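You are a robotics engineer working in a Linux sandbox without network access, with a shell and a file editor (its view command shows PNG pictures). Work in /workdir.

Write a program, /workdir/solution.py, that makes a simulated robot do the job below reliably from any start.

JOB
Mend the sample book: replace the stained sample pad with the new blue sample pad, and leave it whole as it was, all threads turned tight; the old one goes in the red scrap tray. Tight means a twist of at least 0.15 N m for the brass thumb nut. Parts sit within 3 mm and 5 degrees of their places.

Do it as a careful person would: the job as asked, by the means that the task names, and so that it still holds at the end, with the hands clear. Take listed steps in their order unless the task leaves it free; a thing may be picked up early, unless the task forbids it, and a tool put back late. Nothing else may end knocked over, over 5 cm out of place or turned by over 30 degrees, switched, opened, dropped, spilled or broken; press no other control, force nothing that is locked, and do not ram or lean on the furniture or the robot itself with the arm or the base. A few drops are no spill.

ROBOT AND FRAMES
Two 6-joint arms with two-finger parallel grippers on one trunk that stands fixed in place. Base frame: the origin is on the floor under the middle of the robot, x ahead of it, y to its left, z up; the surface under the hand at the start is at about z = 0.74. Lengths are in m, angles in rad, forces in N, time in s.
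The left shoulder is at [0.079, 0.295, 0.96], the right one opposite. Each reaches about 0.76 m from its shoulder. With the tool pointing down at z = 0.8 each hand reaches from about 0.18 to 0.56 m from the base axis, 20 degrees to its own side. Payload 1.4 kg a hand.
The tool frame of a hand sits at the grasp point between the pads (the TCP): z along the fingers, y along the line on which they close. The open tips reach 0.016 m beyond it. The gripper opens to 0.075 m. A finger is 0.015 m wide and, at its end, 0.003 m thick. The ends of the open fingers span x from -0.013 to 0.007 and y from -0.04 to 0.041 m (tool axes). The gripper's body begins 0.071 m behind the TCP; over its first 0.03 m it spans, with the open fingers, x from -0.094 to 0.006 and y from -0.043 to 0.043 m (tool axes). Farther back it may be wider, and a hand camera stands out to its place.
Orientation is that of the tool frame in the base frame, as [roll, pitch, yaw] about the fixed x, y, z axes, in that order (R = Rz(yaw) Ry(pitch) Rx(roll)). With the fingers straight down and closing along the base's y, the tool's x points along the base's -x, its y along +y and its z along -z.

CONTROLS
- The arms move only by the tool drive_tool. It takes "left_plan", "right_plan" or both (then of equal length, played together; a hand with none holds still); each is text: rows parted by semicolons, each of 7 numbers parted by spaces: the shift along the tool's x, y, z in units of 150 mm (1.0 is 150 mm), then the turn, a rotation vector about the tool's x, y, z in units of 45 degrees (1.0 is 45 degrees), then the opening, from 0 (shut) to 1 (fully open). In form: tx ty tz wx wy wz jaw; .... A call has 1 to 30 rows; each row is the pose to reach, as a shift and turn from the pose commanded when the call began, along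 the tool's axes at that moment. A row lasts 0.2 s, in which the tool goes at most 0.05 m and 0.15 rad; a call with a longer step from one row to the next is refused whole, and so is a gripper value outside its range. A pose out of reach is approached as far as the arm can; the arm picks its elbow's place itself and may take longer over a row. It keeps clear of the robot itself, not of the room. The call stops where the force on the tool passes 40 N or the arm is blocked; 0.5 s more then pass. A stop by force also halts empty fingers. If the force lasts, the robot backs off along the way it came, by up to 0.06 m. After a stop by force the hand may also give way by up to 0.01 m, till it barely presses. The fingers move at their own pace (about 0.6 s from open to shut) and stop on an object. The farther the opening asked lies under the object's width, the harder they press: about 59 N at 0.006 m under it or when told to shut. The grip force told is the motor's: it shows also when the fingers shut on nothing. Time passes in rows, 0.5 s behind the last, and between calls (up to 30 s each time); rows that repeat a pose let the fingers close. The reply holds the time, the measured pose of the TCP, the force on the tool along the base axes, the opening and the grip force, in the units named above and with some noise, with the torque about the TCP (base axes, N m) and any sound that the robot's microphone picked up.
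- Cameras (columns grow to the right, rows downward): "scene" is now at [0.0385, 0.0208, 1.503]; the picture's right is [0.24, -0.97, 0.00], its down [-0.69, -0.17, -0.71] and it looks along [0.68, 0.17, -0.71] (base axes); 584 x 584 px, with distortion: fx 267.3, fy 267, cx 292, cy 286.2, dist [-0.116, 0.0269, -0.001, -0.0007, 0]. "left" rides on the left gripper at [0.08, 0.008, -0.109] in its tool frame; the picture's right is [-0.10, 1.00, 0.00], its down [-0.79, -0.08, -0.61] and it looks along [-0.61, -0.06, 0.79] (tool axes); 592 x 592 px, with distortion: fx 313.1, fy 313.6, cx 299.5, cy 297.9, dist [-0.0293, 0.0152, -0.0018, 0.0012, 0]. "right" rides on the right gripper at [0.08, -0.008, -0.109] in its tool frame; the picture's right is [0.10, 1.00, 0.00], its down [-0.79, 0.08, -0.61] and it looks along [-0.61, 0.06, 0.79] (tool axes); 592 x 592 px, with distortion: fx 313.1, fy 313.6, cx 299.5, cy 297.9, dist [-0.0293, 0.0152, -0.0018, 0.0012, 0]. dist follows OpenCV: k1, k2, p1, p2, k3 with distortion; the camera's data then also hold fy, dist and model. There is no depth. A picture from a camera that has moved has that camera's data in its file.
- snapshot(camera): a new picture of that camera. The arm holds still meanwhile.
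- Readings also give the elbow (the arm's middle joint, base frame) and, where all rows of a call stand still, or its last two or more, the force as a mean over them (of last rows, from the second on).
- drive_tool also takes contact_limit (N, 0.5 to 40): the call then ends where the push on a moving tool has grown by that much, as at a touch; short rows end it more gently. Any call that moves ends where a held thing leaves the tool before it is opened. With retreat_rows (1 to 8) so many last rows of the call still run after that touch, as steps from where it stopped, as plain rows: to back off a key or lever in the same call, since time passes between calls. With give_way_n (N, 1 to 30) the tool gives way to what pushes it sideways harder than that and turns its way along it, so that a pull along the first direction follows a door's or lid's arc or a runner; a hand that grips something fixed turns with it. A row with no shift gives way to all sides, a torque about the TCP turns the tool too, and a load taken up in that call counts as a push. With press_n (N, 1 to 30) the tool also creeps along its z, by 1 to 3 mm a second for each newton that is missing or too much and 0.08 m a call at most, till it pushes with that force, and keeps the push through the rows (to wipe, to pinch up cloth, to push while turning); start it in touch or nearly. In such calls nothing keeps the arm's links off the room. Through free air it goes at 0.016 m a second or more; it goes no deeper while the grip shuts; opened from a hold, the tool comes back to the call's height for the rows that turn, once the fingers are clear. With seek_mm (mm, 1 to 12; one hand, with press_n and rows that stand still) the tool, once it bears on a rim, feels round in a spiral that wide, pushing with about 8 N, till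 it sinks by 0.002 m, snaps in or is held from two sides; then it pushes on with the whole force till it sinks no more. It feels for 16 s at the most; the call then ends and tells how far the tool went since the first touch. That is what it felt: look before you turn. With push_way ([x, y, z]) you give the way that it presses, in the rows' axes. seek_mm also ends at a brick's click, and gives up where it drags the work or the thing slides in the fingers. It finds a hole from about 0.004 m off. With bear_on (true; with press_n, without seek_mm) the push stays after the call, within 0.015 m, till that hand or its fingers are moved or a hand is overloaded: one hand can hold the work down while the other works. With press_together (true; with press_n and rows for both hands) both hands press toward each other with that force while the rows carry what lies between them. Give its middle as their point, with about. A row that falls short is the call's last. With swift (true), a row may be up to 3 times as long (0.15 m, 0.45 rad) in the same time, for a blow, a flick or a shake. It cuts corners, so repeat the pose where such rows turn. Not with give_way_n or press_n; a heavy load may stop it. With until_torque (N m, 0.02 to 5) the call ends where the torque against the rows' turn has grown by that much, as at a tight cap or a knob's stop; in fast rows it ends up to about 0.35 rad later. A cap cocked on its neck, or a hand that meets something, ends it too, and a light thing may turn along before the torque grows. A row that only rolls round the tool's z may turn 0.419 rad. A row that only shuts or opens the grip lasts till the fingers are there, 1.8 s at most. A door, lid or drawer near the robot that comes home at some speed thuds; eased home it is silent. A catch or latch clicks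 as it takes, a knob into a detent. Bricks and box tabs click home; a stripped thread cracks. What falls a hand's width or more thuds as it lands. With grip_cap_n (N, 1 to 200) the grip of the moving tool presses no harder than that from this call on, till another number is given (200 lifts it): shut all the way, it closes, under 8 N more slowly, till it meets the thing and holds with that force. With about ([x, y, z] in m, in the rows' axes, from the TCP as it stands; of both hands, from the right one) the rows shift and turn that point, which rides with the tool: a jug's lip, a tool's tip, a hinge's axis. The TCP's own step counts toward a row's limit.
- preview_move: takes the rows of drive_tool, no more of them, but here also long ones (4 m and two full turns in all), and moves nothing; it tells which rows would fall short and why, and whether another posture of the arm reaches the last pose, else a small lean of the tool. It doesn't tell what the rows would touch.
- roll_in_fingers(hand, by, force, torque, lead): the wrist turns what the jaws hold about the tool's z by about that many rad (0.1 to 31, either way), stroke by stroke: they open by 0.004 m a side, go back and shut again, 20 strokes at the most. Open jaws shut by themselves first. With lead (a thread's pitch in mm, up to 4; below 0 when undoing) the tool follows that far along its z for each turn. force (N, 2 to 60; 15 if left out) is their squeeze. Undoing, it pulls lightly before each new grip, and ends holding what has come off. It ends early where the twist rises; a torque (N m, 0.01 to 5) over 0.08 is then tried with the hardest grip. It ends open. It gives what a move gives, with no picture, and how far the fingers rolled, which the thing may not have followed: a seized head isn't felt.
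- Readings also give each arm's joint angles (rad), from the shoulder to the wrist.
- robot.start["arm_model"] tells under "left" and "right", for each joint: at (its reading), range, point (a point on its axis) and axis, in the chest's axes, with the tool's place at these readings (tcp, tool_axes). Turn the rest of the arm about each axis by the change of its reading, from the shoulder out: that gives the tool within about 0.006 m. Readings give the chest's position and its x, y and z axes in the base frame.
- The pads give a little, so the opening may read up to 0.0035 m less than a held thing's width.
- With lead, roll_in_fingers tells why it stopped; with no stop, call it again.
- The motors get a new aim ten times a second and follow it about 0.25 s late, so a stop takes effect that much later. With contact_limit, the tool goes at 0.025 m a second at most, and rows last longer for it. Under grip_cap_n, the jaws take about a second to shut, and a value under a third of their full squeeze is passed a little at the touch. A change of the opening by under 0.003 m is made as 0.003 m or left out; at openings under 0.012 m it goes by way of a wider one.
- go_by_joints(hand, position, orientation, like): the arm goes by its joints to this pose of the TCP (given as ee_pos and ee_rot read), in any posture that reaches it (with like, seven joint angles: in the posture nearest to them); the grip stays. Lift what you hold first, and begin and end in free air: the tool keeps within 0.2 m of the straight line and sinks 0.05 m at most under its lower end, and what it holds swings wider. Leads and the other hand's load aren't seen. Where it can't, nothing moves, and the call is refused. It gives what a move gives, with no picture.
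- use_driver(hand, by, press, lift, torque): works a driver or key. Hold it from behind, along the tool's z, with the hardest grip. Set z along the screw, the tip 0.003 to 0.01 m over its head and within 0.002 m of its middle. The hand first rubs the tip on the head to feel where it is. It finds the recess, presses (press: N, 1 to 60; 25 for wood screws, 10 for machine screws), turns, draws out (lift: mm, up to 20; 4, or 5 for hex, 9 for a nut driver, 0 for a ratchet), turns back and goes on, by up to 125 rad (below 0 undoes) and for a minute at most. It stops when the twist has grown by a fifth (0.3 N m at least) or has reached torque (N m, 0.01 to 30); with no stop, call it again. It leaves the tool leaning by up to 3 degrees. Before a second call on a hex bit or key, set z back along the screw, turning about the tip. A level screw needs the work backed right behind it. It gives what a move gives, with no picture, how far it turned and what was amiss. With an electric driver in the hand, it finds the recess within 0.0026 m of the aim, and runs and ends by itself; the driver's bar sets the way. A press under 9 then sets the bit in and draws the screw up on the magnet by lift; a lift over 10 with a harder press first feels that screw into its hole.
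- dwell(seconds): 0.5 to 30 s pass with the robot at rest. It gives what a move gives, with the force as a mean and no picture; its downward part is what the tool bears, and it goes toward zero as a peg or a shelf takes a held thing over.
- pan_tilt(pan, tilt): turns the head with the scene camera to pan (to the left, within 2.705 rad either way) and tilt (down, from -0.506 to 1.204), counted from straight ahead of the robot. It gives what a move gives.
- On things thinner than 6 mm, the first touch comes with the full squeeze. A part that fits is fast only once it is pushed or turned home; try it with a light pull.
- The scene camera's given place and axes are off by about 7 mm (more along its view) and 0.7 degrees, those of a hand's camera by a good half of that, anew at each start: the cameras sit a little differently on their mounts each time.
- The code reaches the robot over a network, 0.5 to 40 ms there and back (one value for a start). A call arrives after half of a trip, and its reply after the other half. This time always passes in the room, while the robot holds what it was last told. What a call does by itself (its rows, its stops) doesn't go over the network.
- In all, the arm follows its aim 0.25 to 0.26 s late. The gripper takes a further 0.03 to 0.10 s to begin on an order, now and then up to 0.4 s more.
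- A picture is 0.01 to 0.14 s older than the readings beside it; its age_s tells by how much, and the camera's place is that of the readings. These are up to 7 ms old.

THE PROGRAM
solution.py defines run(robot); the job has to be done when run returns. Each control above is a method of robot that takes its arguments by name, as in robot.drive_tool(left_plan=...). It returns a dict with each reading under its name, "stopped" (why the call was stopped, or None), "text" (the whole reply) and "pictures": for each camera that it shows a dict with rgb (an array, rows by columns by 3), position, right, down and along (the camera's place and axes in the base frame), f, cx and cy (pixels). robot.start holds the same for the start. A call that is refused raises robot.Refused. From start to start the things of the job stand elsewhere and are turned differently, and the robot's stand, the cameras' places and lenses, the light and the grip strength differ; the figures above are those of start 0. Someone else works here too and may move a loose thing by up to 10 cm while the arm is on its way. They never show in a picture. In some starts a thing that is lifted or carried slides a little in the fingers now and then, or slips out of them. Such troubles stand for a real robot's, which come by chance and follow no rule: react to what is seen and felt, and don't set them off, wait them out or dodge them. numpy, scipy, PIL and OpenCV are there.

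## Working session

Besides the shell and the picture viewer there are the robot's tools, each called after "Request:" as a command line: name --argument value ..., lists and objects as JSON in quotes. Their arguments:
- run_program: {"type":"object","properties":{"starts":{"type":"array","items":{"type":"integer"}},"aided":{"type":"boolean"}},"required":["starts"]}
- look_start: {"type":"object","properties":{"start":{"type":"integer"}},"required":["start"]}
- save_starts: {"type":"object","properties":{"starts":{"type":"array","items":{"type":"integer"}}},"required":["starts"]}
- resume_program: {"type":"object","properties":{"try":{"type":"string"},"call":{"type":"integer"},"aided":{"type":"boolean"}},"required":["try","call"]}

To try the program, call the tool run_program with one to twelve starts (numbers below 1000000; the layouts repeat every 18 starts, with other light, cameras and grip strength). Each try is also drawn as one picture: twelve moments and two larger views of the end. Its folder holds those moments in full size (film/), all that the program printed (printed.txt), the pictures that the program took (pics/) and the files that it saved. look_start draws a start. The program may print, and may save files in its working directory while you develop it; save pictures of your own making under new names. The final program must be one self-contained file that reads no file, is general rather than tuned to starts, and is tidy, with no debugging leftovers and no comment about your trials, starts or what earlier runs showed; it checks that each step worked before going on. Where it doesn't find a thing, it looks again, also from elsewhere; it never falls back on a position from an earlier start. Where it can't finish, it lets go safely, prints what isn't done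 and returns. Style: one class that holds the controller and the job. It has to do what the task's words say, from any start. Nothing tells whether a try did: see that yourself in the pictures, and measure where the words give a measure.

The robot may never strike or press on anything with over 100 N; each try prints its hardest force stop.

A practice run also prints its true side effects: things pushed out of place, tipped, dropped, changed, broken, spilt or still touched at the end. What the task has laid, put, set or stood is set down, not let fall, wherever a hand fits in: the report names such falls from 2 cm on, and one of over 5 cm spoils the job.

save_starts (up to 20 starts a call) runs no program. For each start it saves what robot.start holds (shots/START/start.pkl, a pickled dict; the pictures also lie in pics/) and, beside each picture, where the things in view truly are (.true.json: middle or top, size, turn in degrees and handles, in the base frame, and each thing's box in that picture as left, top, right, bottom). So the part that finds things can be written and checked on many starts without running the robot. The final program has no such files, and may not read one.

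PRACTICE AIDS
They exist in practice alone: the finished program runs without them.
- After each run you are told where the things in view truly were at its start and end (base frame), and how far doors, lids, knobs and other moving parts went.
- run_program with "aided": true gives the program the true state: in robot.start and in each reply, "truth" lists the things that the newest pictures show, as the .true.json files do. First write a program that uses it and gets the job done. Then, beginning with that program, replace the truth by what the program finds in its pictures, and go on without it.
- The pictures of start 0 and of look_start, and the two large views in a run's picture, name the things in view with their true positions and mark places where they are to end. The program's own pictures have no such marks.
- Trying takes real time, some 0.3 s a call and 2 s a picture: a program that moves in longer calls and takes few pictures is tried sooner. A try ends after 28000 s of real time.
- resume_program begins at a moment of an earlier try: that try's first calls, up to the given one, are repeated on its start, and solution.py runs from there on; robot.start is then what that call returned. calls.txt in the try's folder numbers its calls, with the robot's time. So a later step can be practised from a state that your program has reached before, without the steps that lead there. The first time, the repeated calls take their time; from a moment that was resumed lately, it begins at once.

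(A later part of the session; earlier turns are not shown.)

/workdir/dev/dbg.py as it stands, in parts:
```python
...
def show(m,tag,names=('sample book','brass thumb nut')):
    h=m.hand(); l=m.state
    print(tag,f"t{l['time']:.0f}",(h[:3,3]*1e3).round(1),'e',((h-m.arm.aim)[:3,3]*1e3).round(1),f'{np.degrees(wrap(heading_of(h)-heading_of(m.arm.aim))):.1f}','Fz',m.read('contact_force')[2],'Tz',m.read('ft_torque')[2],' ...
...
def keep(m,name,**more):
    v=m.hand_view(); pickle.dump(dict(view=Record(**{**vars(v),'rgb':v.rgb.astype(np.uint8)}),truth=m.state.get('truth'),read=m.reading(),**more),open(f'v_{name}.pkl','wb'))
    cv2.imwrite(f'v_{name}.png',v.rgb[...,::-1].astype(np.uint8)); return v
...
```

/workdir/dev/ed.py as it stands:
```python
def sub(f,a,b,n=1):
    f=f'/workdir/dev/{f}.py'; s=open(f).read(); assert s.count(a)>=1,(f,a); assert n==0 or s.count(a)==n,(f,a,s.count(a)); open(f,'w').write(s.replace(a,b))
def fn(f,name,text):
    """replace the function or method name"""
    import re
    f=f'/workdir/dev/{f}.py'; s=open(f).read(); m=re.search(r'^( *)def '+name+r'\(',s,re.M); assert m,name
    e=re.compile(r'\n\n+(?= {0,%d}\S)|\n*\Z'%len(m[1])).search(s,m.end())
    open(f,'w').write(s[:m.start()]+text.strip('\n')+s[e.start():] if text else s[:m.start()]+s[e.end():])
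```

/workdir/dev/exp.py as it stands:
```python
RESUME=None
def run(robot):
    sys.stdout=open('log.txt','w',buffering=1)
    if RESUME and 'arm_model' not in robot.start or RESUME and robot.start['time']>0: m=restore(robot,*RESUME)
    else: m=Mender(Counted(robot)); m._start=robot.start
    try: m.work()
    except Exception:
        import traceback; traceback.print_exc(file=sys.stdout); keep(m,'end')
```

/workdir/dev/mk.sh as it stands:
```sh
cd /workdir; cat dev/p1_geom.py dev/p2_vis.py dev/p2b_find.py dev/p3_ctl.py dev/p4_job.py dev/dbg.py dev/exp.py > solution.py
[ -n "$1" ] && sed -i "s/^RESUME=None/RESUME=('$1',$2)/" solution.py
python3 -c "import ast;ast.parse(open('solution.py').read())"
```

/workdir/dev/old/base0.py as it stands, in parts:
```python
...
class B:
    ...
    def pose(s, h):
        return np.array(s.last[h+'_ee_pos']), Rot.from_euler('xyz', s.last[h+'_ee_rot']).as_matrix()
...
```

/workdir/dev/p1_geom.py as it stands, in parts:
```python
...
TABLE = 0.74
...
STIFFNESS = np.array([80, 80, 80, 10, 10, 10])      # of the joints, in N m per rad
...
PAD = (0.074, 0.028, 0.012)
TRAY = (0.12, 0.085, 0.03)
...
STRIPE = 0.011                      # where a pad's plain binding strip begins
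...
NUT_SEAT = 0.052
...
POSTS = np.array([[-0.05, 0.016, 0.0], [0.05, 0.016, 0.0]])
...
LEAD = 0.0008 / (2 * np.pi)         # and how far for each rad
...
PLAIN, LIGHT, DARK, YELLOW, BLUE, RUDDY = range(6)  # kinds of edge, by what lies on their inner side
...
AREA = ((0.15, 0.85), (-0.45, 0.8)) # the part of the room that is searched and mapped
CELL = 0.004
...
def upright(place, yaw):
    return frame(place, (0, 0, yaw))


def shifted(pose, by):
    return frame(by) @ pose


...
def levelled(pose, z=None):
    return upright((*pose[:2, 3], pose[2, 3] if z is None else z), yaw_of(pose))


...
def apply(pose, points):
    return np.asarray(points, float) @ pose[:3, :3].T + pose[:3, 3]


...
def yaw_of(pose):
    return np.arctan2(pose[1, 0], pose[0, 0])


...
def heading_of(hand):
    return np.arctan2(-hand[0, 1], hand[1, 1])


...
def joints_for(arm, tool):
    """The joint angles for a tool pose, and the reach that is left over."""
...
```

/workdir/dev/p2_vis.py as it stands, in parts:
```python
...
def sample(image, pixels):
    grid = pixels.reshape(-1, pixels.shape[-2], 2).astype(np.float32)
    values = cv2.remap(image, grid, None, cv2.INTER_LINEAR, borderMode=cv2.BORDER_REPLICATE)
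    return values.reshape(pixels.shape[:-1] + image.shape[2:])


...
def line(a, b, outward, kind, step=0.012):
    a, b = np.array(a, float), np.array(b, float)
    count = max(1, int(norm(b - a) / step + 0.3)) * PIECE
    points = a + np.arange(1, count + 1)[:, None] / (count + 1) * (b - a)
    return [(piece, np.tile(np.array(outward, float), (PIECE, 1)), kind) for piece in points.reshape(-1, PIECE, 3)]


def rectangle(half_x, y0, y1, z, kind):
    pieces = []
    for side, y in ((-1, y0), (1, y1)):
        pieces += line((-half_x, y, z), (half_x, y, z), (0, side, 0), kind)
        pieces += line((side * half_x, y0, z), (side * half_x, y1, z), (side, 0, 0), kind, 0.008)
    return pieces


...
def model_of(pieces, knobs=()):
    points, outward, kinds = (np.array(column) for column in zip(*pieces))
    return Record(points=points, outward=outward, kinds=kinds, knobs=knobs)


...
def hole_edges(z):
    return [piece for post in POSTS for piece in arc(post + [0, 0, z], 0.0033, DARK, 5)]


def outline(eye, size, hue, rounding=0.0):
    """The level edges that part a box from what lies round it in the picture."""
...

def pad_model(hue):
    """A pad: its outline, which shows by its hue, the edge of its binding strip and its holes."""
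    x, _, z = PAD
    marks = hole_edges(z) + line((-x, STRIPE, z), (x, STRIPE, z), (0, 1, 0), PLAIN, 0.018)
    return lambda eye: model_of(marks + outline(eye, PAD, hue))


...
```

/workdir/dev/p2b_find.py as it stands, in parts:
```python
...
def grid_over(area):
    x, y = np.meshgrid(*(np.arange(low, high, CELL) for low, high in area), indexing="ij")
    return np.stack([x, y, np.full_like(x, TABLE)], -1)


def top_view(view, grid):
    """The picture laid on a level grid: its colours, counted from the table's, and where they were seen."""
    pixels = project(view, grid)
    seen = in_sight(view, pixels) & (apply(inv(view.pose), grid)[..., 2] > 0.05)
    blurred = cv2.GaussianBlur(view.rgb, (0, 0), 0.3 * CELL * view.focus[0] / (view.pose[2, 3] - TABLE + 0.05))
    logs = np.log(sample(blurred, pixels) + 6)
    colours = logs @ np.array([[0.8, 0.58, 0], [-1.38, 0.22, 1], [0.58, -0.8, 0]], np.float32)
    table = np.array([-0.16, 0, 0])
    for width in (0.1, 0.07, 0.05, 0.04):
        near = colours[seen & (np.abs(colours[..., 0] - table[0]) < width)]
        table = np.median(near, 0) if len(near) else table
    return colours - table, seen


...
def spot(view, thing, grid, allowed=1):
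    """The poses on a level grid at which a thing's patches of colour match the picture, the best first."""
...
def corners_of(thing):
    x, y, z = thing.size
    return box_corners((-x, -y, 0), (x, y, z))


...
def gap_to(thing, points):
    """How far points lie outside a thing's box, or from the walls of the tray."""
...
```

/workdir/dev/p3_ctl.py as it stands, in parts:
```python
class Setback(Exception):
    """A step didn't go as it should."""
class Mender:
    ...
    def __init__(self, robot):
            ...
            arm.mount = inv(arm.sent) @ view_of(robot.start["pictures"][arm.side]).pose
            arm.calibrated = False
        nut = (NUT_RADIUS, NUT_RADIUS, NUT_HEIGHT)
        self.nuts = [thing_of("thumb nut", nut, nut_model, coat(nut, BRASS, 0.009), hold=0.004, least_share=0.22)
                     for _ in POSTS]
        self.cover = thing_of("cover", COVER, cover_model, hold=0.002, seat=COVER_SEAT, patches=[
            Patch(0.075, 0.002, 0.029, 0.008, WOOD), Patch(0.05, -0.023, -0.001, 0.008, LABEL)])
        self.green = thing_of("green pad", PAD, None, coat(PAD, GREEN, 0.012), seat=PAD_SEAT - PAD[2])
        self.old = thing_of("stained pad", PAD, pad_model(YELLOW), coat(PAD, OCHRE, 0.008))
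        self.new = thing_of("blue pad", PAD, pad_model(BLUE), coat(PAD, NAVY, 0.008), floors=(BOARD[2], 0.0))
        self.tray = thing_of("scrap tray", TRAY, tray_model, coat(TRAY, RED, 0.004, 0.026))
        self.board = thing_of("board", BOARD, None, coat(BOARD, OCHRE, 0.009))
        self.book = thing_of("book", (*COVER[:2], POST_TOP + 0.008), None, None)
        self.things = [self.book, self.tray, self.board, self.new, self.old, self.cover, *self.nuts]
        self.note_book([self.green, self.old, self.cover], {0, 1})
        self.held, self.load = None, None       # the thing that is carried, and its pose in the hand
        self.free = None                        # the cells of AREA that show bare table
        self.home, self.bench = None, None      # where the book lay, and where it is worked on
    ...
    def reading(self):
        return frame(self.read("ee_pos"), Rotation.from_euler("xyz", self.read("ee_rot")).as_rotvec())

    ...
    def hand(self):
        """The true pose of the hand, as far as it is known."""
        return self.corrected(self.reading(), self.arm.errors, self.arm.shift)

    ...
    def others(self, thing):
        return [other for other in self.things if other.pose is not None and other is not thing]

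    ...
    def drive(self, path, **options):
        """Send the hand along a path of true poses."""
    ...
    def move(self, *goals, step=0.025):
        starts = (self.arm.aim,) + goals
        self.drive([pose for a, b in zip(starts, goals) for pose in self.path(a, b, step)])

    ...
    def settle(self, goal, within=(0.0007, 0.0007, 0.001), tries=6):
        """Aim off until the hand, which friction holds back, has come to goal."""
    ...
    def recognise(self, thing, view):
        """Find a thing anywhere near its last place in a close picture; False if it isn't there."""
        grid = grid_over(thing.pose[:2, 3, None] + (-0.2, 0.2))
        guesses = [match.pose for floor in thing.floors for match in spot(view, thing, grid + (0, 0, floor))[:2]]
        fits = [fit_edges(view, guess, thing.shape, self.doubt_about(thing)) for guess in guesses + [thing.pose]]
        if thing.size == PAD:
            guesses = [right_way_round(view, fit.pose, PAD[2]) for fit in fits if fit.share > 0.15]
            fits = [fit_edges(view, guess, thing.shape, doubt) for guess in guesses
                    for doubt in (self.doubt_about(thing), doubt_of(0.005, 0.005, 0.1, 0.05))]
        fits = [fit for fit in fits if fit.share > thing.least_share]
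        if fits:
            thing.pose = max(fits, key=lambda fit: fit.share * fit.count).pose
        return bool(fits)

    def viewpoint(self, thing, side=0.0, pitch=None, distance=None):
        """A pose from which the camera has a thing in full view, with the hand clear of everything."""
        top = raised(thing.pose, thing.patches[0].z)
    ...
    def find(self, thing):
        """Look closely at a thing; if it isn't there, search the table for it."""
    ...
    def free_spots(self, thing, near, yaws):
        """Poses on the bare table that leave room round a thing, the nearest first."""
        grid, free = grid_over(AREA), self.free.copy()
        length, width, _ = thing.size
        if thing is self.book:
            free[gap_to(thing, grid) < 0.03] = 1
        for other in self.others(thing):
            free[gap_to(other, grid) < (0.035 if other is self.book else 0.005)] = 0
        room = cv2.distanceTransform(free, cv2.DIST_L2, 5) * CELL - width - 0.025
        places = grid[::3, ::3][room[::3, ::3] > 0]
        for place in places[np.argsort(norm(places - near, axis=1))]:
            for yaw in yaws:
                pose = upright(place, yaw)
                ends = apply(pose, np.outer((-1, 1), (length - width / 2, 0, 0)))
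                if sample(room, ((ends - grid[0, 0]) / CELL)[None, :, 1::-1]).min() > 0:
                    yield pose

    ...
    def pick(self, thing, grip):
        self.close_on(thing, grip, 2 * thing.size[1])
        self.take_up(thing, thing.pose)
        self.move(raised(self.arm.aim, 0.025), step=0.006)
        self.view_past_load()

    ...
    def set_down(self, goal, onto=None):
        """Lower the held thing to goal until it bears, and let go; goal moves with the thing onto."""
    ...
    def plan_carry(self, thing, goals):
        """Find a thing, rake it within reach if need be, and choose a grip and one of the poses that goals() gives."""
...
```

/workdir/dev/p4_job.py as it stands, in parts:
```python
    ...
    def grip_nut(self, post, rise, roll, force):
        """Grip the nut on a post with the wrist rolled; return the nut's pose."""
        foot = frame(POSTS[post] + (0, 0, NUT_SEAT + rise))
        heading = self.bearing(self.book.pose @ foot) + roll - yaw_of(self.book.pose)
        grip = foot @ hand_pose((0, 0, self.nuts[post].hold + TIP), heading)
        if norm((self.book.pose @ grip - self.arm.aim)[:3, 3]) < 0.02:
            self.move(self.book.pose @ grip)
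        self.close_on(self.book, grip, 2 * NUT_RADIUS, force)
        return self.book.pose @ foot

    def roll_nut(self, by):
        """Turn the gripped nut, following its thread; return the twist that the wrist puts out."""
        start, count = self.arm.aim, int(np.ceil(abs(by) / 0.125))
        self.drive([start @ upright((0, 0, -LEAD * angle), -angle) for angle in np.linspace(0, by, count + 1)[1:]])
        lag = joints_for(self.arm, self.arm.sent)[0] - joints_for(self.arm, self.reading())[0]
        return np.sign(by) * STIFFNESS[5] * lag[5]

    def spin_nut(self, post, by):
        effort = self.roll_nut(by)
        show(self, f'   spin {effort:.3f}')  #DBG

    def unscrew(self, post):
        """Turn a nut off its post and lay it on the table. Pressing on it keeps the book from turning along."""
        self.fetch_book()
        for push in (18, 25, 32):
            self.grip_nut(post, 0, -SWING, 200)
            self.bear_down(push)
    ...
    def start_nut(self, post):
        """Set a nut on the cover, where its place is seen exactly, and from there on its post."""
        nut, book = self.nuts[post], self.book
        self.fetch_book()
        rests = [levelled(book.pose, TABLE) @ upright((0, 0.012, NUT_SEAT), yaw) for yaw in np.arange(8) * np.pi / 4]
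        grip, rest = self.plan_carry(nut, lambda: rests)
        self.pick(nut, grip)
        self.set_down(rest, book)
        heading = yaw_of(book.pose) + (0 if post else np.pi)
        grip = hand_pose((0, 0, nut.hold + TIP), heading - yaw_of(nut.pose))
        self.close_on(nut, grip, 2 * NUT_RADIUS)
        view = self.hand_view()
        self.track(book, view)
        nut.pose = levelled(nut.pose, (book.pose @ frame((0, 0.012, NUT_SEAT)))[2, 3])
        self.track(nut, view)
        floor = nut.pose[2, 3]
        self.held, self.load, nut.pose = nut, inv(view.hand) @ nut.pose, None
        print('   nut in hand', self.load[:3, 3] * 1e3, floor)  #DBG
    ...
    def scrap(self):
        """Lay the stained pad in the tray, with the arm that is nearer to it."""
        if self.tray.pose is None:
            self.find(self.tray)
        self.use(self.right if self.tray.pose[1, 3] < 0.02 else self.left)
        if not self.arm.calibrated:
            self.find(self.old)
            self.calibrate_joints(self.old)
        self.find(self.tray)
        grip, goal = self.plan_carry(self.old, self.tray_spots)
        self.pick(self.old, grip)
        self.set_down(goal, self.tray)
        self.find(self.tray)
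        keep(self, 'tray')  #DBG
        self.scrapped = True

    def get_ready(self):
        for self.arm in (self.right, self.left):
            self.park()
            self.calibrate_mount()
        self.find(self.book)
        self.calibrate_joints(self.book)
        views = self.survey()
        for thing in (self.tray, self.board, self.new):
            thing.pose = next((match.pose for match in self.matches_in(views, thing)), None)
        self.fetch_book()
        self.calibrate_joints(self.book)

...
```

View /tmp/a.png

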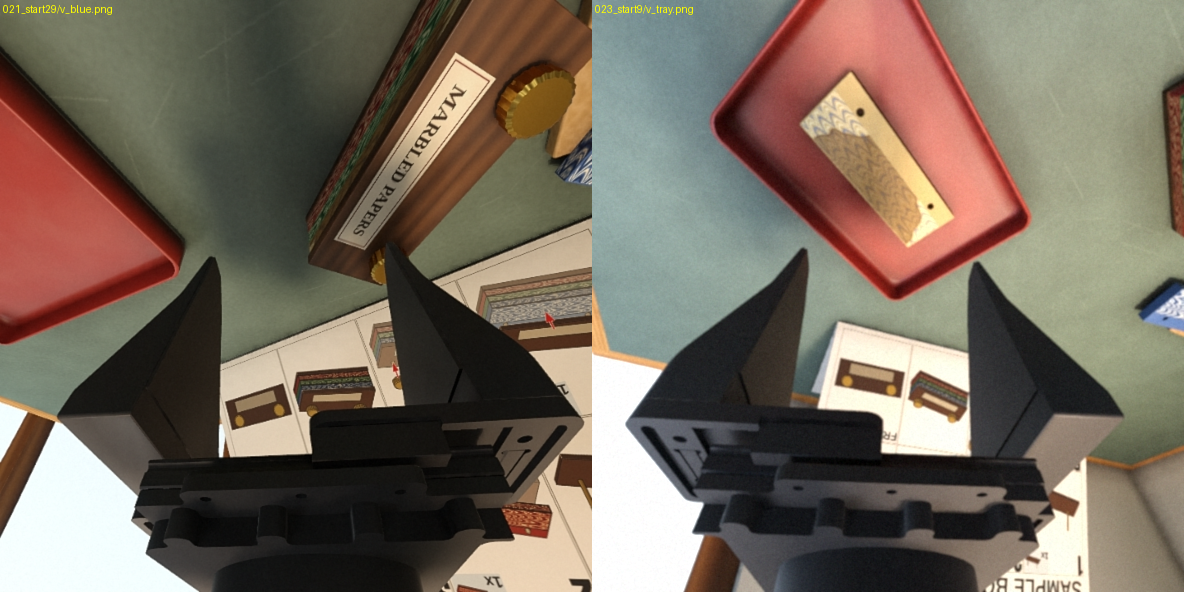

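```bash
cd /workdir/dev && python3 - <<'E'
from ed import *
fn('p2_vis','pad_model','''
def pad_marks():
    """A pad's holes, and the edge of its binding strip."""
    x, _, z = PAD
    return hole_edges(z) + line((-x, STRIPE, z), (x, STRIPE, z), (0, 1, 0), PLAIN, 0.018)


def blue_pad_model(eye):
    return model_of(pad_marks() + outline(eye, PAD, BLUE))


def pale_pad_model(eye):
    return model_of(pad_marks() + rectangle(PAD[0], -PAD[1], PAD[1], PAD[2], PLAIN))
''')
sub('p3_ctl',"pad_model(YELLOW)","pale_pad_model")
sub('p3_ctl',"pad_model(BLUE)","blue_pad_model")
sub('p3_ctl',"""        guesses = [match.pose for floor in thing.floors for match in spot(view, thing, grid + (0, 0, floor))[:2]]
""","""        guesses = [match.pose for floor in thing.floors
                   for match in spot(view, thing, grid + (0, 0, floor), self.places_for(thing, grid))[:2]]
""")
sub('p3_ctl',"""            thing.pose = max(fits, key=lambda fit: fit.share * fit.count).pose
        return bool(fits)
""","""            thing.pose = max(fits, key=lambda fit: fit.share * fit.count).pose
            if thing is self.book and self.cover not in self.stack and thing.pose[:, 0] @ self.bench[:, 0] < 0:
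                thing.pose = thing.pose @ upright((0, 0, 0), np.pi)     # an open book has the same edges both ways
        return bool(fits)
""")
fn('p3_ctl','matches_in','''
    def places_for(self, thing, grid):
        """The cells of a grid that lie on the table, and not where another such thing is."""
        table = cv2.fillConvexPoly(self.free.copy(), cv2.convexHull(cv2.findNonZero(self.free)), 1)
        allowed = sample(table, cells_of(grid)) > 0
        for other in self.others(thing):
            allowed &= (other.name != thing.name) | (gap_to(other, grid) > 0.005)
        return allowed

    def matches_in(self, views, thing):
        grid = grid_over(AREA) + (0, 0, thing.floors[0])
        matches = [match for view in views for match in spot(view, thing, grid, self.places_for(thing, grid))]
        return sorted(matches, key=lambda match: -match.score)
''')
sub('p2b_find',"""def top_view(""",'''def cells_of(points):
    """Where points lie on a map of AREA, as column and row."""
    return (points[..., 1::-1] - (AREA[1][0], AREA[0][0])) / CELL


def top_view(''')
sub('p3_ctl',"sample(room, ((ends - grid[0, 0]) / CELL)[None, :, 1::-1])","sample(room, cells_of(ends))")
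fn('p4_job','roll_nut','''
    def roll_nut(self, by, drift=np.zeros(3)):
        """Turn the gripped nut, following its thread; return the twist that the wrist puts out."""
        start, count = self.arm.aim, int(np.ceil(abs(by) / 0.125))
        self.drive([shifted(start @ upright((0, 0, -LEAD * by * share), -by * share), share * drift)
                    for share in np.arange(1, count + 1) / count])
        lag = joints_for(self.arm, self.arm.sent)[0] - joints_for(self.arm, self.reading())[0]
        return np.sign(by) * STIFFNESS[5] * lag[5]
''')
fn('p4_job','spin_nut','''
    def spin_nut(self, post, by):
        """Turn a loose nut by a whole stroke, leading the book back toward the bench meanwhile."""
        before = self.hand()
        drift = (apply(self.bench, POSTS[post]) - self.arm.aim[:3, 3]) * (1, 1, 0)
        effort = self.roll_nut(by, drift.clip(-0.004, 0.004))
        self.book.pose = shifted(self.book.pose, (self.hand() - before)[:3, 3] * (1, 1, 0))
        show(self, f'   spin {effort:.3f}')  #DBG
''')
sub('p4_job',"""            self.move(self.book.pose @ grip)
""","""            self.move(self.book.pose @ grip)
            self.settle(self.book.pose @ grip)
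""")
sub('p4_job',"""        keep(self, 'tray')  #DBG
        self.scrapped = True
""","""        self.find(self.old)
        self.scrapped = (np.abs(apply(inv(self.tray.pose) @ self.old.pose, corners_of(self.old))) < TRAY).all()
        if not self.scrapped:
            raise Setback("the stained pad doesn't lie in the tray")
""")
E
cd ..; grep CHECK runs/023_start9/log.txt runs/023_start10/log.txt; sh dev/mk.sh 023_start9 592
```

```text
runs/023_start9/log.txt:CHECKPOINT unscrew 1 77 t134
runs/023_start9/log.txt:CHECKPOINT unscrew 0 303 t450
runs/023_start9/log.txt:CHECKPOINT take_off cover 543 t785
runs/023_start9/log.txt:CHECKPOINT take_off stained pad 570 t825
runs/023_start9/log.txt:CHECKPOINT scrap  592 t858
runs/023_start9/log.txt:CHECKPOINT put_on blue pad 632 t925
runs/023_start10/log.txt:CHECKPOINT unscrew 1 75 t123
runs/023_start10/log.txt:CHECKPOINT unscrew 0 281 t416
runs/023_start10/log.txt:CHECKPOINT take_off cover 519 t733
runs/023_start10/log.txt:CHECKPOINT take_off stained pad 561 t788
runs/023_start10/log.txt:CHECKPOINT scrap  608 t850
runs/023_start10/log.txt:CHECKPOINT put_on blue pad 655 t919
```

Request:
resume_program --try "023_start9" --call 592 --aided true

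```text
start 9: the program ran to its end; ended at 1093 s after 124 calls; force stops 0; side effects: none; picture: runs/024_start9/film.png
truly, at the start (base frame, m): sample book middle [0.557, 0.114, 0.77], turned -125.0 degrees; red sample pad middle [0.557, 0.114, 0.754], turned -125.0 degrees; green sample pad middle [0.557, 0.114, 0.766], turned -125.0 degrees; blue sample pad middle [0.494, 0.287, 0.758], turned -83.0 degrees; front cover middle [0.557, 0.114, 0.788], turned -125.0 degrees; brass thumb nut middle [0.599, 0.145, 0.799], turned -125.0 degrees; brass thumb nut middle [0.542, 0.063, 0.799], turned -125.0 degrees; stained sample pad middle [0.557, 0.114, 0.778], turned -125.0 degrees; scrap tray top [0.499, -0.152, 0.744], turned -117.0 degrees; red scrap tray middle [0.499, -0.152, 0.755], turned -117.0 degrees; spare pad board middle [0.484, 0.386, 0.746], turned -90.0 degrees
truly, at the end (base frame, m): sample book middle [0.369, 0.101, 0.77], turned -122.0 degrees; red sample pad middle [0.37, 0.101, 0.754], turned -122.0 degrees; green sample pad middle [0.37, 0.101, 0.766], turned -122.0 degrees; blue sample pad middle [0.369, 0.101, 0.778], turned -123.0 degrees; front cover middle [0.369, 0.101, 0.788], turned -122.0 degrees; brass thumb nut middle [0.38, 0.333, 0.747], turned 146.0 degrees; brass thumb nut middle [0.331, 0.354, 0.747], turned 143.0 degrees; stained sample pad middle [0.497, -0.153, 0.75], turned 63.0 degrees; scrap tray top [0.499, -0.152, 0.744], turned -117.0 degrees; spare pad board middle [0.484, 0.386, 0.746], turned -90.0 degrees; red scrap tray middle [0.499, -0.152, 0.755], turned -117.0 degrees
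```

```bash
cd /workdir; awk '/set_down scrap/,0' runs/024_start9/log.txt | cut -c1-165 | grep -v "\^\^\|~~"
```

```text
 > set_down scrap tray 622
    fit030 pale share 0.73 n 25 at [ 497.8 -153.2  785. ] 62.6 moved [-0.1 -0.1  0. ] [-0.  -0.2 -0. ]
    fit031 tray share 0.91 n 19 at [ 497.7 -154.   736.4] -117.3 moved [-0.  -0.4  1.3] [-0.   0.1  0.2]
   open t922 [ 496.6 -153.2  762.1] e [0.1 0.4 1.6] -0.0 Fz 0.6 Tz -0.03 o 0.075 0.1   stain [497, -153, 750] 63 0 | sampl [368, 101, 770] -121 0
 > find scrap tray 630
    fit032 tray share 0.91 n 50 at [ 498.5 -154.4  736. ] 62.5 moved [-14.3   1.   -4. ] [ 0.4  1.  -1.5]
    fit033 tray share 0.91 n 50 at [ 498.5 -154.4  736.1] -117.5 moved [-0.   0.9 -0.3] [ 0.  -0.3 -0.1]
 > find stained pad 632
    fit034 pale share 0.78 n 41 at [ 496.6 -154.5  740.4] 62.7 moved [-0.6 -0.4  0.4] [-0.5  0.6 -1.3]
    fit035 pale share 0.22 n 5 at [543.1 -58.4 740.8] -114.8 moved [-0.3  2.7  0.8] [ 0.1  0.  -2.8]
    fit036 pale share 0.78 n 41 at [ 496.5 -154.4  740.6] 62.6 moved [-0.6 -0.4 -4.7] [-0.4  0.8  0. ]
    fit037 pale share 0.79 n 42 at [ 496.6 -154.5  740.5] 62.7 moved [-0. -0.  0.] [-0.2  0.1 -0. ]
    fit038 pale share 0.79 n 42 at [ 496.7 -154.5  740.3] 62.7 moved [-0.  -0.1 -0.1] [-0.4  0.1  0. ]
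    fit039 pale share 0.28 n 7 at [546.5 -55.9 741.2] -116.8 moved [-3.7  2.   0.4] [ 0.  0. -2.]
    fit040 pale share 0.28 n 7 at [546.  -55.8 742.4] -116.5 moved [-3.5  1.5  1.6] [-0.6  0.8 -1.8]
    fit041 pale share 0.79 n 42 at [ 496.6 -154.5  740.6] 62.6 moved [-0.  -0.1 -0.1] [-0.2  0.1 -0. ]
    fit042 pale share 0.79 n 42 at [ 496.7 -154.5  740.4] 62.7 moved [ 0.  -0.2 -0.3] [-0.6 -0.1  0. ]
CHECKPOINT put_on blue pad 635 t931
 > find book 636
    fit043 book share 0.60 n 37 at [367.1  99.6 740.2] 57.8 moved [0.1 1.2 0.2] [ 0.6 -0.   1.8]
    fit044 book share 0.55 n 34 at [367.8 100.1 739.7] -122.2 moved [-1.  -0.9 -0.5] [-0.4  0.  -0.1]
 > find blue pad 638
    fit045 blue share 0.61 n 32 at [492.8 287.6 752.3] 95.9 moved [1.7 1.  0.3] [ 0.4 -0.1 -0.1]
    fit046 blue share 0.07 n 2 at [541.3 196.  750.7] 143.7 moved [ 2.6  4.4 -1.3] [-0.   0.1 -0.3]
    fit047 blue share 0.52 n 28 at [497.4 290.9 743.6] 95.9 moved [-3.   0.9  3.6] [-0.   0.1 -0.1]
    fit048 blue share 0.11 n 4 at [545.  203.7 739.4] -32.0 moved [-1.8  0.9 -0.6] [-0.1 -0.1  0. ]
    fit049 blue share 0.61 n 32 at [492.8 287.6 752.3] 95.9 moved [1.7 1.  0.3] [ 0.4 -0.1 -0.1]
    fit050 blue share 0.78 n 41 at [492.8 287.6 752.2] -84.0 moved [-0.  0. -0.] [-0.1 -0.   0.1]
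    fit051 blue share 0.78 n 41 at [492.8 287.6 752.2] -84.0 moved [-0.  0. -0.] [-0.3 -0.   0.1]
    fit052 blue share 0.77 n 41 at [492.9 287.6 752.1] -84.0 moved [ 2.8 -4.8  8.5] [-0.3  0.   0.1]
    fit053 blue share 0.78 n 41 at [492.8 287.6 752.2] -84.0 moved [ 2.8 -4.9  8.6] [-0.7  0.2  0.2]
    fit054 blue share 0.78 n 41 at [492.8 287.6 752.2] -84.0 moved [-0.  0. -0.] [-0.1 -0.   0.1]
    fit055 blue share 0.78 n 41 at [492.8 287.6 752.2] -84.0 moved [-0.  0. -0.] [-0.3 -0.   0.1]
 > pick blue pad 640
    fit056 blue share 0.73 n 41 at [493.8 285.1 752.1] -84.0 moved [ 2.6  0.7 -0.1] [-0.3  0.5 -0. ]
    fit057 blue share 0.83 n 38 at [493.5 284.9 752.1] -84.0 moved [ 0.2 -0.3  0. ] [-0.1 -0.5  0. ]
   shut t957 [493.6 283.3 770.8] e [0.5 0.7 0.8] -0.3 Fz 1.0 Tz 0.0 o 0.0552 58.6   blue  [493, 287, 758] -83 0 | sampl [368, 101, 770] -121 0
    fit058 blue share 0.82 n 30 at [489.7 286.2 768.7] -83.8 moved [-0.1 -0.   0.3] [0.1 0.1 0. ]
    fit059 blue share 0.80 n 30 at [337.6  96.6 818.5] -122.3 moved [-0.   0.   0.1] [ 0.  0. -0.]
    fit060 book share 0.81 n 12 at [368.3  99.1 739.9] -122.1 moved [-0.2  1.3 -0.1] [-0. -0.  0.]
   rock 26.0
   rock 19.4
   rock 14.0
   rock 8.2
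   rock 3.0
   rock 1.3
   open t1002 [366.2  99.4 792.3] e [-0.9  0.2  1.6] 0.5 Fz -0.2 Tz 0.0 o 0.075 0.1   blue  [368, 102, 778] -122 0 | sampl [368, 102, 770] -122 0
 > find book 671
    fit061 book share 0.55 n 34 at [367.9 101.8 740. ] 58.0 moved [-1.3 -0.4  0. ] [0.3 0.1 2. ]
    fit062 book share 0.27 n 11 at [369.5   2.5 739.9] 112.0 moved [ 2.7 -2.3 -0.1] [-0.   0.1  0. ]
    fit063 book share 0.55 n 34 at [367.9 101.8 740. ] -122.0 moved [-2.  -1.8  0.1] [-0.3 -0.1  0.1]
CHECKPOINT put_on cover 674 t1007
 > find book 674
    fit064 book share 0.55 n 34 at [367.9 101.7 740. ] 58.0 moved [-0.1 -0.1 -0. ] [0.3 0.1 2. ]
    fit065 book share 0.22 n 9 at [366.5  -4.  740.2] 113.5 moved [-1.1  2.   0.2] [ 0.  -0.1  1.5]
    fit066 book share 0.56 n 34 at [367.8 101.8 740.1] -122.0 moved [ 0.1 -0.1  0. ] [-0.1 -0.1 -0. ]
 > find cover 676
    fit067 cover share 0.84 n 55 at [331.2 490.9 740.1] 89.9 moved [-2.6  0.7  0.1] [ 0.5 -0.7  1.9]
    fit068 cover share 0.85 n 56 at [331.2 490.8 740.1] 89.9 moved [ 1.4  0.8 -0.1] [ 0.1 -0.3  0.4]
 > pick cover 679
    fit069 cover share 0.81 n 57 at [331.3 490.3 740.1] 89.8 moved [-0.5 -0.1  0. ] [ 0.1  0.  -0.1]
    fit070 cover share 0.87 n 59 at [331.6 490.6 739.8] 89.8 moved [ 0.3 -0.3 -0.3] [ 0. -0. -0.]
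   shut t1023 [331.3 490.6 757.8] e [1.2 2.2 1.7] -0.3 Fz 0.5 Tz -0.03 o 0.0568 58.9   front [333, 489, 744] 90 0 | sampl [368, 102, 770] -122 0
    fit071 cover share 0.82 n 49 at [328.7 488.3 760.4] 90.1 moved [-0.5  0.1  0.5] [0. 0. 0.]
    fit072 cover share 0.78 n 47 at [334.9  99.  817.3] -122.0 moved [ 0.  -0.  -0.1] [ 0.  0. -0.]
    fit073 book share 0.90 n 14 at [367.2  99.8 740.3] -122.6 moved [2.1 0.5 0.3] [ 0.   0.1 -0.6]
   rock 16.3
   rock 9.7
   rock 6.3
   rock 5.7
   rock 5.7
   rock 5.4
   rock 1.8
   rock 0.9
   open t1081 [368.7  99.4 803. ] e [0.5 0.9 1.2] -0.1 Fz 0.7 Tz 0.02 o 0.075 0.1   front [369, 101, 788] -122 0 | sampl [369, 101, 770] -122 0
 > find book 708
    fit074 book share 0.70 n 58 at [368.4 101.1 740.8] -122.2 moved [1.7 2.4 0.8] [-0.2 -0.3 -2.2]
    fit075 book share 0.70 n 58 at [368.4 101.1 740.8] -122.2 moved [-1.8  0.4  0.6] [-0.2 -0.4  0.4]
CHECKPOINT start_nut 0 711 t1087
 > find book 711
    fit076 book share 0.70 n 58 at [368.9 101.1 740.7] -122.2 moved [-0.3  0.4  0.7] [-0.2 -0.4 -2.2]
    fit077 book share 0.70 n 58 at [368.8 101.1 740.7] -122.2 moved [-0.2  0.4 -0.1] [ 0.  -0.1  0. ]
 > find thumb nut 713
    fit078 nut share 0.67 n 13 at [378.3 333.1 739.9] -0.0 moved [-0.7  0.2 -0.1] [ 0.  0. -0.]
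    fit079 nut share 0.68 n 14 at [378.3 333.1 739.8] -0.0 moved [-0.7  0.2 -0.1] [ 0.  0. -0.]
 > rake thumb nut 715
Traceback (most recent call last):
  File "solution.py", line 1446, in run
    try: m.work()
  File "solution.py", line 1361, in work
    self.start_nut(post)
  File "solution.py", line 1425, in g
    return f(m,*a,**k)
  File "solution.py", line 1246, in start_nut
    grip, rest = self.plan_carry(nut, lambda: rests)
  File "solution.py", line 1055, in plan_carry
    self.rake(thing)
  File "solution.py", line 1425, in g
    return f(m,*a,**k)
  File "solution.py", line 1036, in rake
    raise Setback(f"the {thing.name} lies out of reach")
<run_path>.Setback: the thumb nut lies out of reach
```

```bash
cd /workdir/dev && python3 - <<'E'
from ed import *
sub('p4_job',"""        rests = [levelled(book.pose, TABLE) @ upright((0, 0.012, NUT_SEAT), yaw) for yaw in np.arange(8) * np.pi / 4]
        grip, rest = self.plan_carry(nut, lambda: rests)
        self.pick(nut, grip)
        self.set_down(rest, book)
        heading = yaw_of(book.pose) + (0 if post else np.pi)
""","""        self.pick(nut, self.plan_carry(nut, lambda: [nut.pose])[0])
        heading = yaw_of(book.pose) + (0 if post else np.pi)
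        rest = apply(levelled(book.pose, TABLE), (0, 0.012, NUT_SEAT))
        self.set_down(upright(rest, heading - heading_of(inv(self.load))), book)
""")
E
cd ..; sh dev/mk.sh 023_start9 592
```

```text
(no output)
```

Request:
resume_program --try "023_start9" --call 592 --aided true

```text
start 9: the program ran to its end; ended at 1470 s after 444 calls; force stops 0; side effects: none; picture: runs/025_start9/film.png
truly, at the start (base frame, m): sample book middle [0.557, 0.114, 0.77], turned -125.0 degrees; red sample pad middle [0.557, 0.114, 0.754], turned -125.0 degrees; green sample pad middle [0.557, 0.114, 0.766], turned -125.0 degrees; blue sample pad middle [0.494, 0.287, 0.758], turned -83.0 degrees; front cover middle [0.557, 0.114, 0.788], turned -125.0 degrees; brass thumb nut middle [0.599, 0.145, 0.799], turned -125.0 degrees; brass thumb nut middle [0.542, 0.063, 0.799], turned -125.0 degrees; stained sample pad middle [0.557, 0.114, 0.778], turned -125.0 degrees; scrap tray top [0.499, -0.152, 0.744], turned -117.0 degrees; red scrap tray middle [0.499, -0.152, 0.755], turned -117.0 degrees; spare pad board middle [0.484, 0.386, 0.746], turned -90.0 degrees
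truly, at the end (base frame, m): sample book middle [0.368, 0.183, 0.77], turned 175.0 degrees; red sample pad middle [0.368, 0.182, 0.754], turned 175.0 degrees; green sample pad middle [0.368, 0.182, 0.766], turned 175.0 degrees; blue sample pad middle [0.368, 0.183, 0.778], turned 175.0 degrees; front cover middle [0.368, 0.183, 0.788], turned 175.0 degrees; brass thumb nut middle [0.416, 0.162, 0.799], turned 54.0 degrees; brass thumb nut middle [0.331, 0.354, 0.747], turned 143.0 degrees; stained sample pad middle [0.497, -0.154, 0.75], turned 62.0 degrees; scrap tray top [0.499, -0.152, 0.744], turned -117.0 degrees; spare pad board middle [0.484, 0.386, 0.746], turned -90.0 degrees; red scrap tray middle [0.499, -0.152, 0.755], turned -117.0 degrees; sample book leaflet middle [0.791, 0.086, 0.873], turned -86.0 degrees
```

```bash
cd /workdir; awk '/CHECKPOINT start_nut 0/,0' runs/025_start9/log.txt | cut -c1-185 | grep -v "\^\^\|~~" | head -70
```

```text
CHECKPOINT start_nut 0 710 t1093
 > find book 710
    fit077 book share 0.73 n 61 at [369.8  99.3 741.1] -122.4 moved [1.3 0.2 1.1] [-0.3 -0.2 -2.4]
    fit078 book share 0.73 n 61 at [369.8  99.3 741.1] -122.4 moved [1.3 0.2 0. ] [ 0.   0.1 -0.2]
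 > find thumb nut 712
    fit079 nut share 0.59 n 12 at [378.4 334.7 739.9] -0.0 moved [-0.6  1.7 -0.1] [ 0.  0. -0.]
    fit080 nut share 0.60 n 12 at [378.4 334.7 739.8] -0.0 moved [-0.5  1.7 -0.1] [ 0.  0. -0.]
 > pick thumb nut 714
    fit081 nut share 0.64 n 13 at [378.5 334.6 739.7] -0.0 moved [ 0.  -0.1 -0.1] [ 0.  0. -0.]
    fit082 nut share 0.53 n 11 at [378.5 332.8 739.5] -0.0 moved [ 0.  -1.8 -0.2] [0. 0. 0.]
   shut t1107 [378.7 334.1 759.3] e [-0.1  2.1  0.6] -0.3 Fz -0.3 Tz -0.03 o 0.0235 59.1   brass [380, 334, 747] 146 0 | sampl [370, 101, 770] -122 0
    fit083 nut share 0.72 n 7 at [376.8 334.  758.5] 0.0 moved [ 0.3 -0.1 -0.1] [ 0.  0. -0.]
 > set_down book 726
    fit084 nut share 0.38 n 3 at [379.2  97.  811.7] 57.4 moved [ 0.3  0.8 -0. ] [ 0. -0. -0.]
    fit085 book share 0.75 n 35 at [368.7  99.  739.9] -122.6 moved [ 0.8 -0.8 -0.1] [-0.1 -0.3 -0.2]
   open t1119 [378.7  92.5 810.8] e [-1.3  0.7  0.3] -0.2 Fz 0.7 Tz -0.03 o 0.0445 0.1   brass [381, 93, 799] -157 0 | sampl [370, 101, 770] -122 0
    fit086 nut share 0.47 n 9 at [380.3  93.3 790.9] 57.5 moved [ 1.1 -0.1 -0. ] [ 0. -0.  0.]
    fit087 nut share 0.45 n 9 at [380.8  93.3 790.7] 57.5 moved [ 0.2 -0.5 -0.2] [0. 0. 0.]
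   shut t1128 [380.8  93.5 810.7] e [0.2 1.2 1.3] -0.3 Fz 0.8 Tz -0.02 o 0.0235 58.5   brass [381, 93, 799] -157 0 | sampl [370, 101, 770] -122 0
    fit088 book share 0.79 n 33 at [369.3  99.7 740. ] -122.4 moved [-0.9  0.1 -0. ] [-0.1 -0.2  0.2]
    fit089 nut share 0.65 n 6 at [380.1  92.2 791.9] 57.5 moved [-1.3  0.  -0. ] [0. 0. 0.]
   nut in hand [ 1.3661 -0.0367 18.7501] 0.7919193962734429
   hover [ 0.1041 -0.4062 -0.0756] t1138 [410.5 134.3 821.1] e [-0.7  0.8 -0.7] -0.2 Fz -0.6 Tz -0.05 o 0.0235 59.0   brass [411, 134, 810] -157 0 | sampl [370, 101, 770] -122 0
   peck 0 4.4 [-0.2062  0.9252] t1142 [410.2 135.6 815. ] e [-1.   2.1  2.9] -0.7 Fz 0.8 Tz -0.02 o 0.0235 58.8   brass [410, 135, 804] -157 0 | sampl [370, 100, 770] -122 0
   open t1143 [408.2 136.7 813.2] e [-2.   1.1 -0.8] -0.7 Fz 0.6 Tz -0.04 o 0.0445 0.1   brass [410, 135, 804] -157 0 | sampl [370, 100, 770] -122 0
CHECKPOINT screw_down 0 760 t1144
    fit090 book share 0.85 n 31 at [369.  101.  739.1] -122.3 moved [-0.9 -0.9 -0.9] [-0.4  0.1  0.1]
    fit091 book share 0.86 n 32 at [368.4 100.2 739.3] -122.3 moved [ 1.  -0.1 -0.7] [-0.4  0.1 -0.1]
    fit092 book share 0.85 n 31 at [367.7  99.6 739.3] -122.5 moved [ 0.9 -0.3 -0.7] [-0.4  0.1 -0.1]
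   shut t1159 [409.  133.7 816.5] e [-0.6  2.1 -1.3] -0.3 Fz 0.1 Tz -0.03 o 0.0235 28.5   brass [410, 134, 804] -158 0 | sampl [370, 100, 770] -122 0
   spin 0.051 t1166 [410.3 137.6 817. ] e [-3.3  2.  -0.4] 0.5 Fz -0.8 Tz 0.11 o 0.0235 28.4   brass [411, 140, 803] 11 0 | sampl [366, 113, 770] -131 0
   open t1167 [409.2 139.4 815.2] e [-1.1  1.8 -0.7] 0.1 Fz -0.3 Tz -0.03 o 0.0445 0.0   brass [411, 141, 803] 11 0 | sampl [366, 113, 770] -131 0
    fit093 book share 0.83 n 36 at [364.7 112.5 739.5] -131.7 moved [-5.3 -8.4 -0.5] [-0.2 -0.1 -9.2]
    fit094 book share 0.87 n 32 at [364.7 113.4 739.4] -131.7 moved [-0.7 -0.7 -0.6] [-0.4  0.1 -0. ]
   shut t1182 [409.8 139.4 815.3] e [-1.5  1.7  0.9] -0.3 Fz -0.1 Tz 0.02 o 0.0238 28.8   brass [411, 141, 803] 11 0 | sampl [366, 113, 770] -131 0
   spin -0.006 t1188 [412.3 141.5 815.6] e [-3.1 -0.3  1.6] 0.0 Fz 3.3 Tz 0.12 o 0.0235 27.8   brass [412, 141, 803] 179 0 | sampl [367, 114, 770] -131 0
   open t1190 [410.9 142.  813.8] e [-1.3  0.5 -0.7] -0.3 Fz -0.7 Tz 0.02 o 0.0445 0.0   brass [412, 141, 803] 179 0 | sampl [367, 114, 770] -131 0
    fit095 book share 0.82 n 36 at [365.4 112.9 739.7] -131.6 moved [ 3.   0.4 -0.3] [ 0.  -0.   0.1]
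    fit096 book share 0.84 n 37 at [365.  112.7 739.6] -131.6 moved [ 0.5 -0.2 -0.4] [-0.2 -0.  -0. ]
   shut t1205 [411.2 137.7 818.5] e [-0.4  1.5 -0.4] -0.2 Fz -0.9 Tz -0.02 o 0.0235 29.4   brass [413, 141, 803] 178 0 | sampl [368, 114, 770] -131 0
   spin 0.007 t1212 [413.3 141.9 818.4] e [-2.3  1.8 -0.2] 0.2 Fz 1.4 Tz 0.11 o 0.0235 29.2   brass [413, 142, 802] -16 0 | sampl [368, 116, 770] -132 0
   open t1214 [412.1 144.2 817.7] e [-1.2  2.3  0.3] -0.2 Fz 0.8 Tz 0.03 o 0.0445 0.0   brass [413, 143, 802] -16 0 | sampl [368, 116, 770] -131 0
    fit097 book share 0.82 n 36 at [366.  114.8 739.7] -132.1 moved [ 2.4  0.6 -0.3] [-0.1  0.  -0.5]
    fit098 book share 0.83 n 36 at [365.8 114.5 739.4] -132.2 moved [ 0.4  0.1 -0.6] [-0.1 -0.  -0. ]
   shut t1229 [410.6 140.1 816. ] e [-2.   2.4  0.3] -0.2 Fz 1.5 Tz -0.03 o 0.0238 29.0   brass [413, 143, 802] -16 0 | sampl [368, 116, 770] -131 0
   spin -0.018 t1235 [413.1 141.8 816.4] e [-3.5  0.1  1.1] -0.1 Fz 1.3 Tz 0.13 o 0.0238 28.9   brass [413, 143, 802] 150 0 | sampl [368, 117, 770] -132 0
   open t1237 [412.2 142.  815.9] e [-0.9  0.2  0.5] 0.0 Fz 0.6 Tz 0.02 o 0.0448 0.1   brass [413, 143, 802] 150 0 | sampl [368, 117, 770] -132 0
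    fit099 book share 0.82 n 35 at [366.3 116.  739.7] -132.3 moved [ 1.4 -1.3 -0.3] [-0.1 -0.1 -0.2]
    fit100 book share 0.82 n 36 at [366.1 115.3 739.6] -132.5 moved [ 0.7  0.4 -0.4] [-0.1  0.1 -0.1]
   shut t1251 [411.4 141.5 814.7] e [-0.4  3.1 -0.3] -0.4 Fz -0.6 Tz 0.06 o 0.0235 29.7   brass [413, 143, 802] 149 0 | sampl [367, 117, 770] -132 0
   spin -0.031 t1258 [413.9 143.2 814.4] e [-1.9  0.9 -0.2] -0.1 Fz 0.7 Tz 0.14 o 0.0235 29.4   brass [415, 145, 801] -45 0 | sampl [370, 117, 770] -131 0
   open t1260 [413.6 144.7 813.8] e [-0.3  1.5  0.4] -0.1 Fz 0.5 Tz -0.02 o 0.0445 0.0   brass [415, 145, 801] -45 0 | sampl [370, 118, 770] -131 0
    fit101 book share 0.82 n 35 at [368.2 116.1 739.6] -131.6 moved [ 0.9  0.3 -0.4] [-0.1  0.   0.9]
   shut t1272 [412.9 143.2 814.2] e [-0.8  3.  -1.9] -0.0 Fz 0.0 Tz 0.0 o 0.0238 28.4   brass [414, 145, 801] -45 0 | sampl [369, 118, 770] -131 0
   spin -0.026 t1279 [414.9 145.3 814.6] e [-2.1  1.1 -1.1] 0.1 Fz 1.4 Tz 0.11 o 0.0238 28.0   brass [415, 147, 801] 121 0 | sampl [370, 121, 770] -132 0
   open t1281 [415.2 146.6 814.5] e [0.3 1.3 0.9] 0.2 Fz -0.8 Tz -0.02 o 0.0448 0.1   brass [415, 147, 801] 121 0 | sampl [370, 121, 770] -132 0
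    fit102 book share 0.83 n 34 at [368.4 120.  739.6] -133.1 moved [-0.2 -2.6 -0.4] [-0.   0.1 -1.5]
    fit103 book share 0.82 n 34 at [368.2 120.9 739.5] -132.9 moved [-0.5 -0.8 -0.5] [-0.1 -0.   0.1]
   shut t1296 [415.1 146.  815.9] e [-2.   3.1 -2.3] -0.2 Fz 1.3 Tz -0.03 o 0.0235 27.8   brass [416, 147, 801] 120 0 | sampl [370, 121, 770] -133 0
   spin 0.014 t1303 [416.9 148.8 816.6] e [-0.1  1.9 -1.2] 0.5 Fz -0.1 Tz 0.08 o 0.0235 27.7   brass [417, 150, 801] -74 0 | sampl [371, 125, 770] -134 0
   open t1305 [416.7 149.1 816.2] e [-0.2  0.3  0.6] 0.3 Fz -0.2 Tz 0.01 o 0.0445 0.1   brass [417, 150, 801] -75 0 | sampl [371, 125, 770] -134 0
    fit104 book share 0.81 n 33 at [369.2 123.9 739.4] -134.7 moved [ 0.4 -0.8 -0.6] [-0.   0.1 -1.8]
   shut t1317 [414.6 149.9 811.3] e [-1.1  3.2 -1.3] -0.1 Fz -0.3 Tz 0.11 o 0.0238 28.3   brass [417, 150, 801] -75 0 | sampl [370, 125, 770] -134 0
   spin 0.019 t1324 [416.4 149.3 812.1] e [-0.7  0.2 -0.1] 0.4 Fz 1.8 Tz 0.09 o 0.0238 28.1   brass [417, 151, 800] 92 0 | sampl [371, 126, 770] -133 0
   open t1325 [415.2 150.5 810.5] e [-1.1  1.2 -0.6] 0.5 Fz 0.4 Tz 0.06 o 0.0448 0.1   brass [417, 152, 800] 91 0 | sampl [371, 126, 770] -133 0
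    fit105 book share 0.72 n 42 at [369.6 124.9 739.8] -134.3 moved [-0.2 -1.9 -0.2] [ 0.2 -0.   0.5]
    fit106 book share 0.85 n 36 at [369.8 125.6 739.4] -134.2 moved [-0.6 -0.4 -0.6] [0.1 0.1 0.1]
   shut t1342 [415.5 148.4 814.4] e [-1.8  1.3 -0.9] -0.1 Fz -0.1 Tz -0.06 o 0.0235 29.0   brass [417, 152, 800] 91 0 | sampl [371, 126, 770] -133 0
   spin -0.022 t1349 [417.4 151.1 814.6] e [ 0.3  2.  -0.2] 0.4 Fz 0.7 Tz 0.1 o 0.0235 28.8   brass [417, 152, 800] -103 0 | sampl [371, 127, 770] -133 0
   open t1350 [416.  153.  813.2] e [-1.4  1.9 -0.4] -0.1 Fz 0.2 Tz 0.06 o 0.0445 0.0   brass [417, 152, 800] -103 0 | sampl [371, 127, 770] -133 0
```

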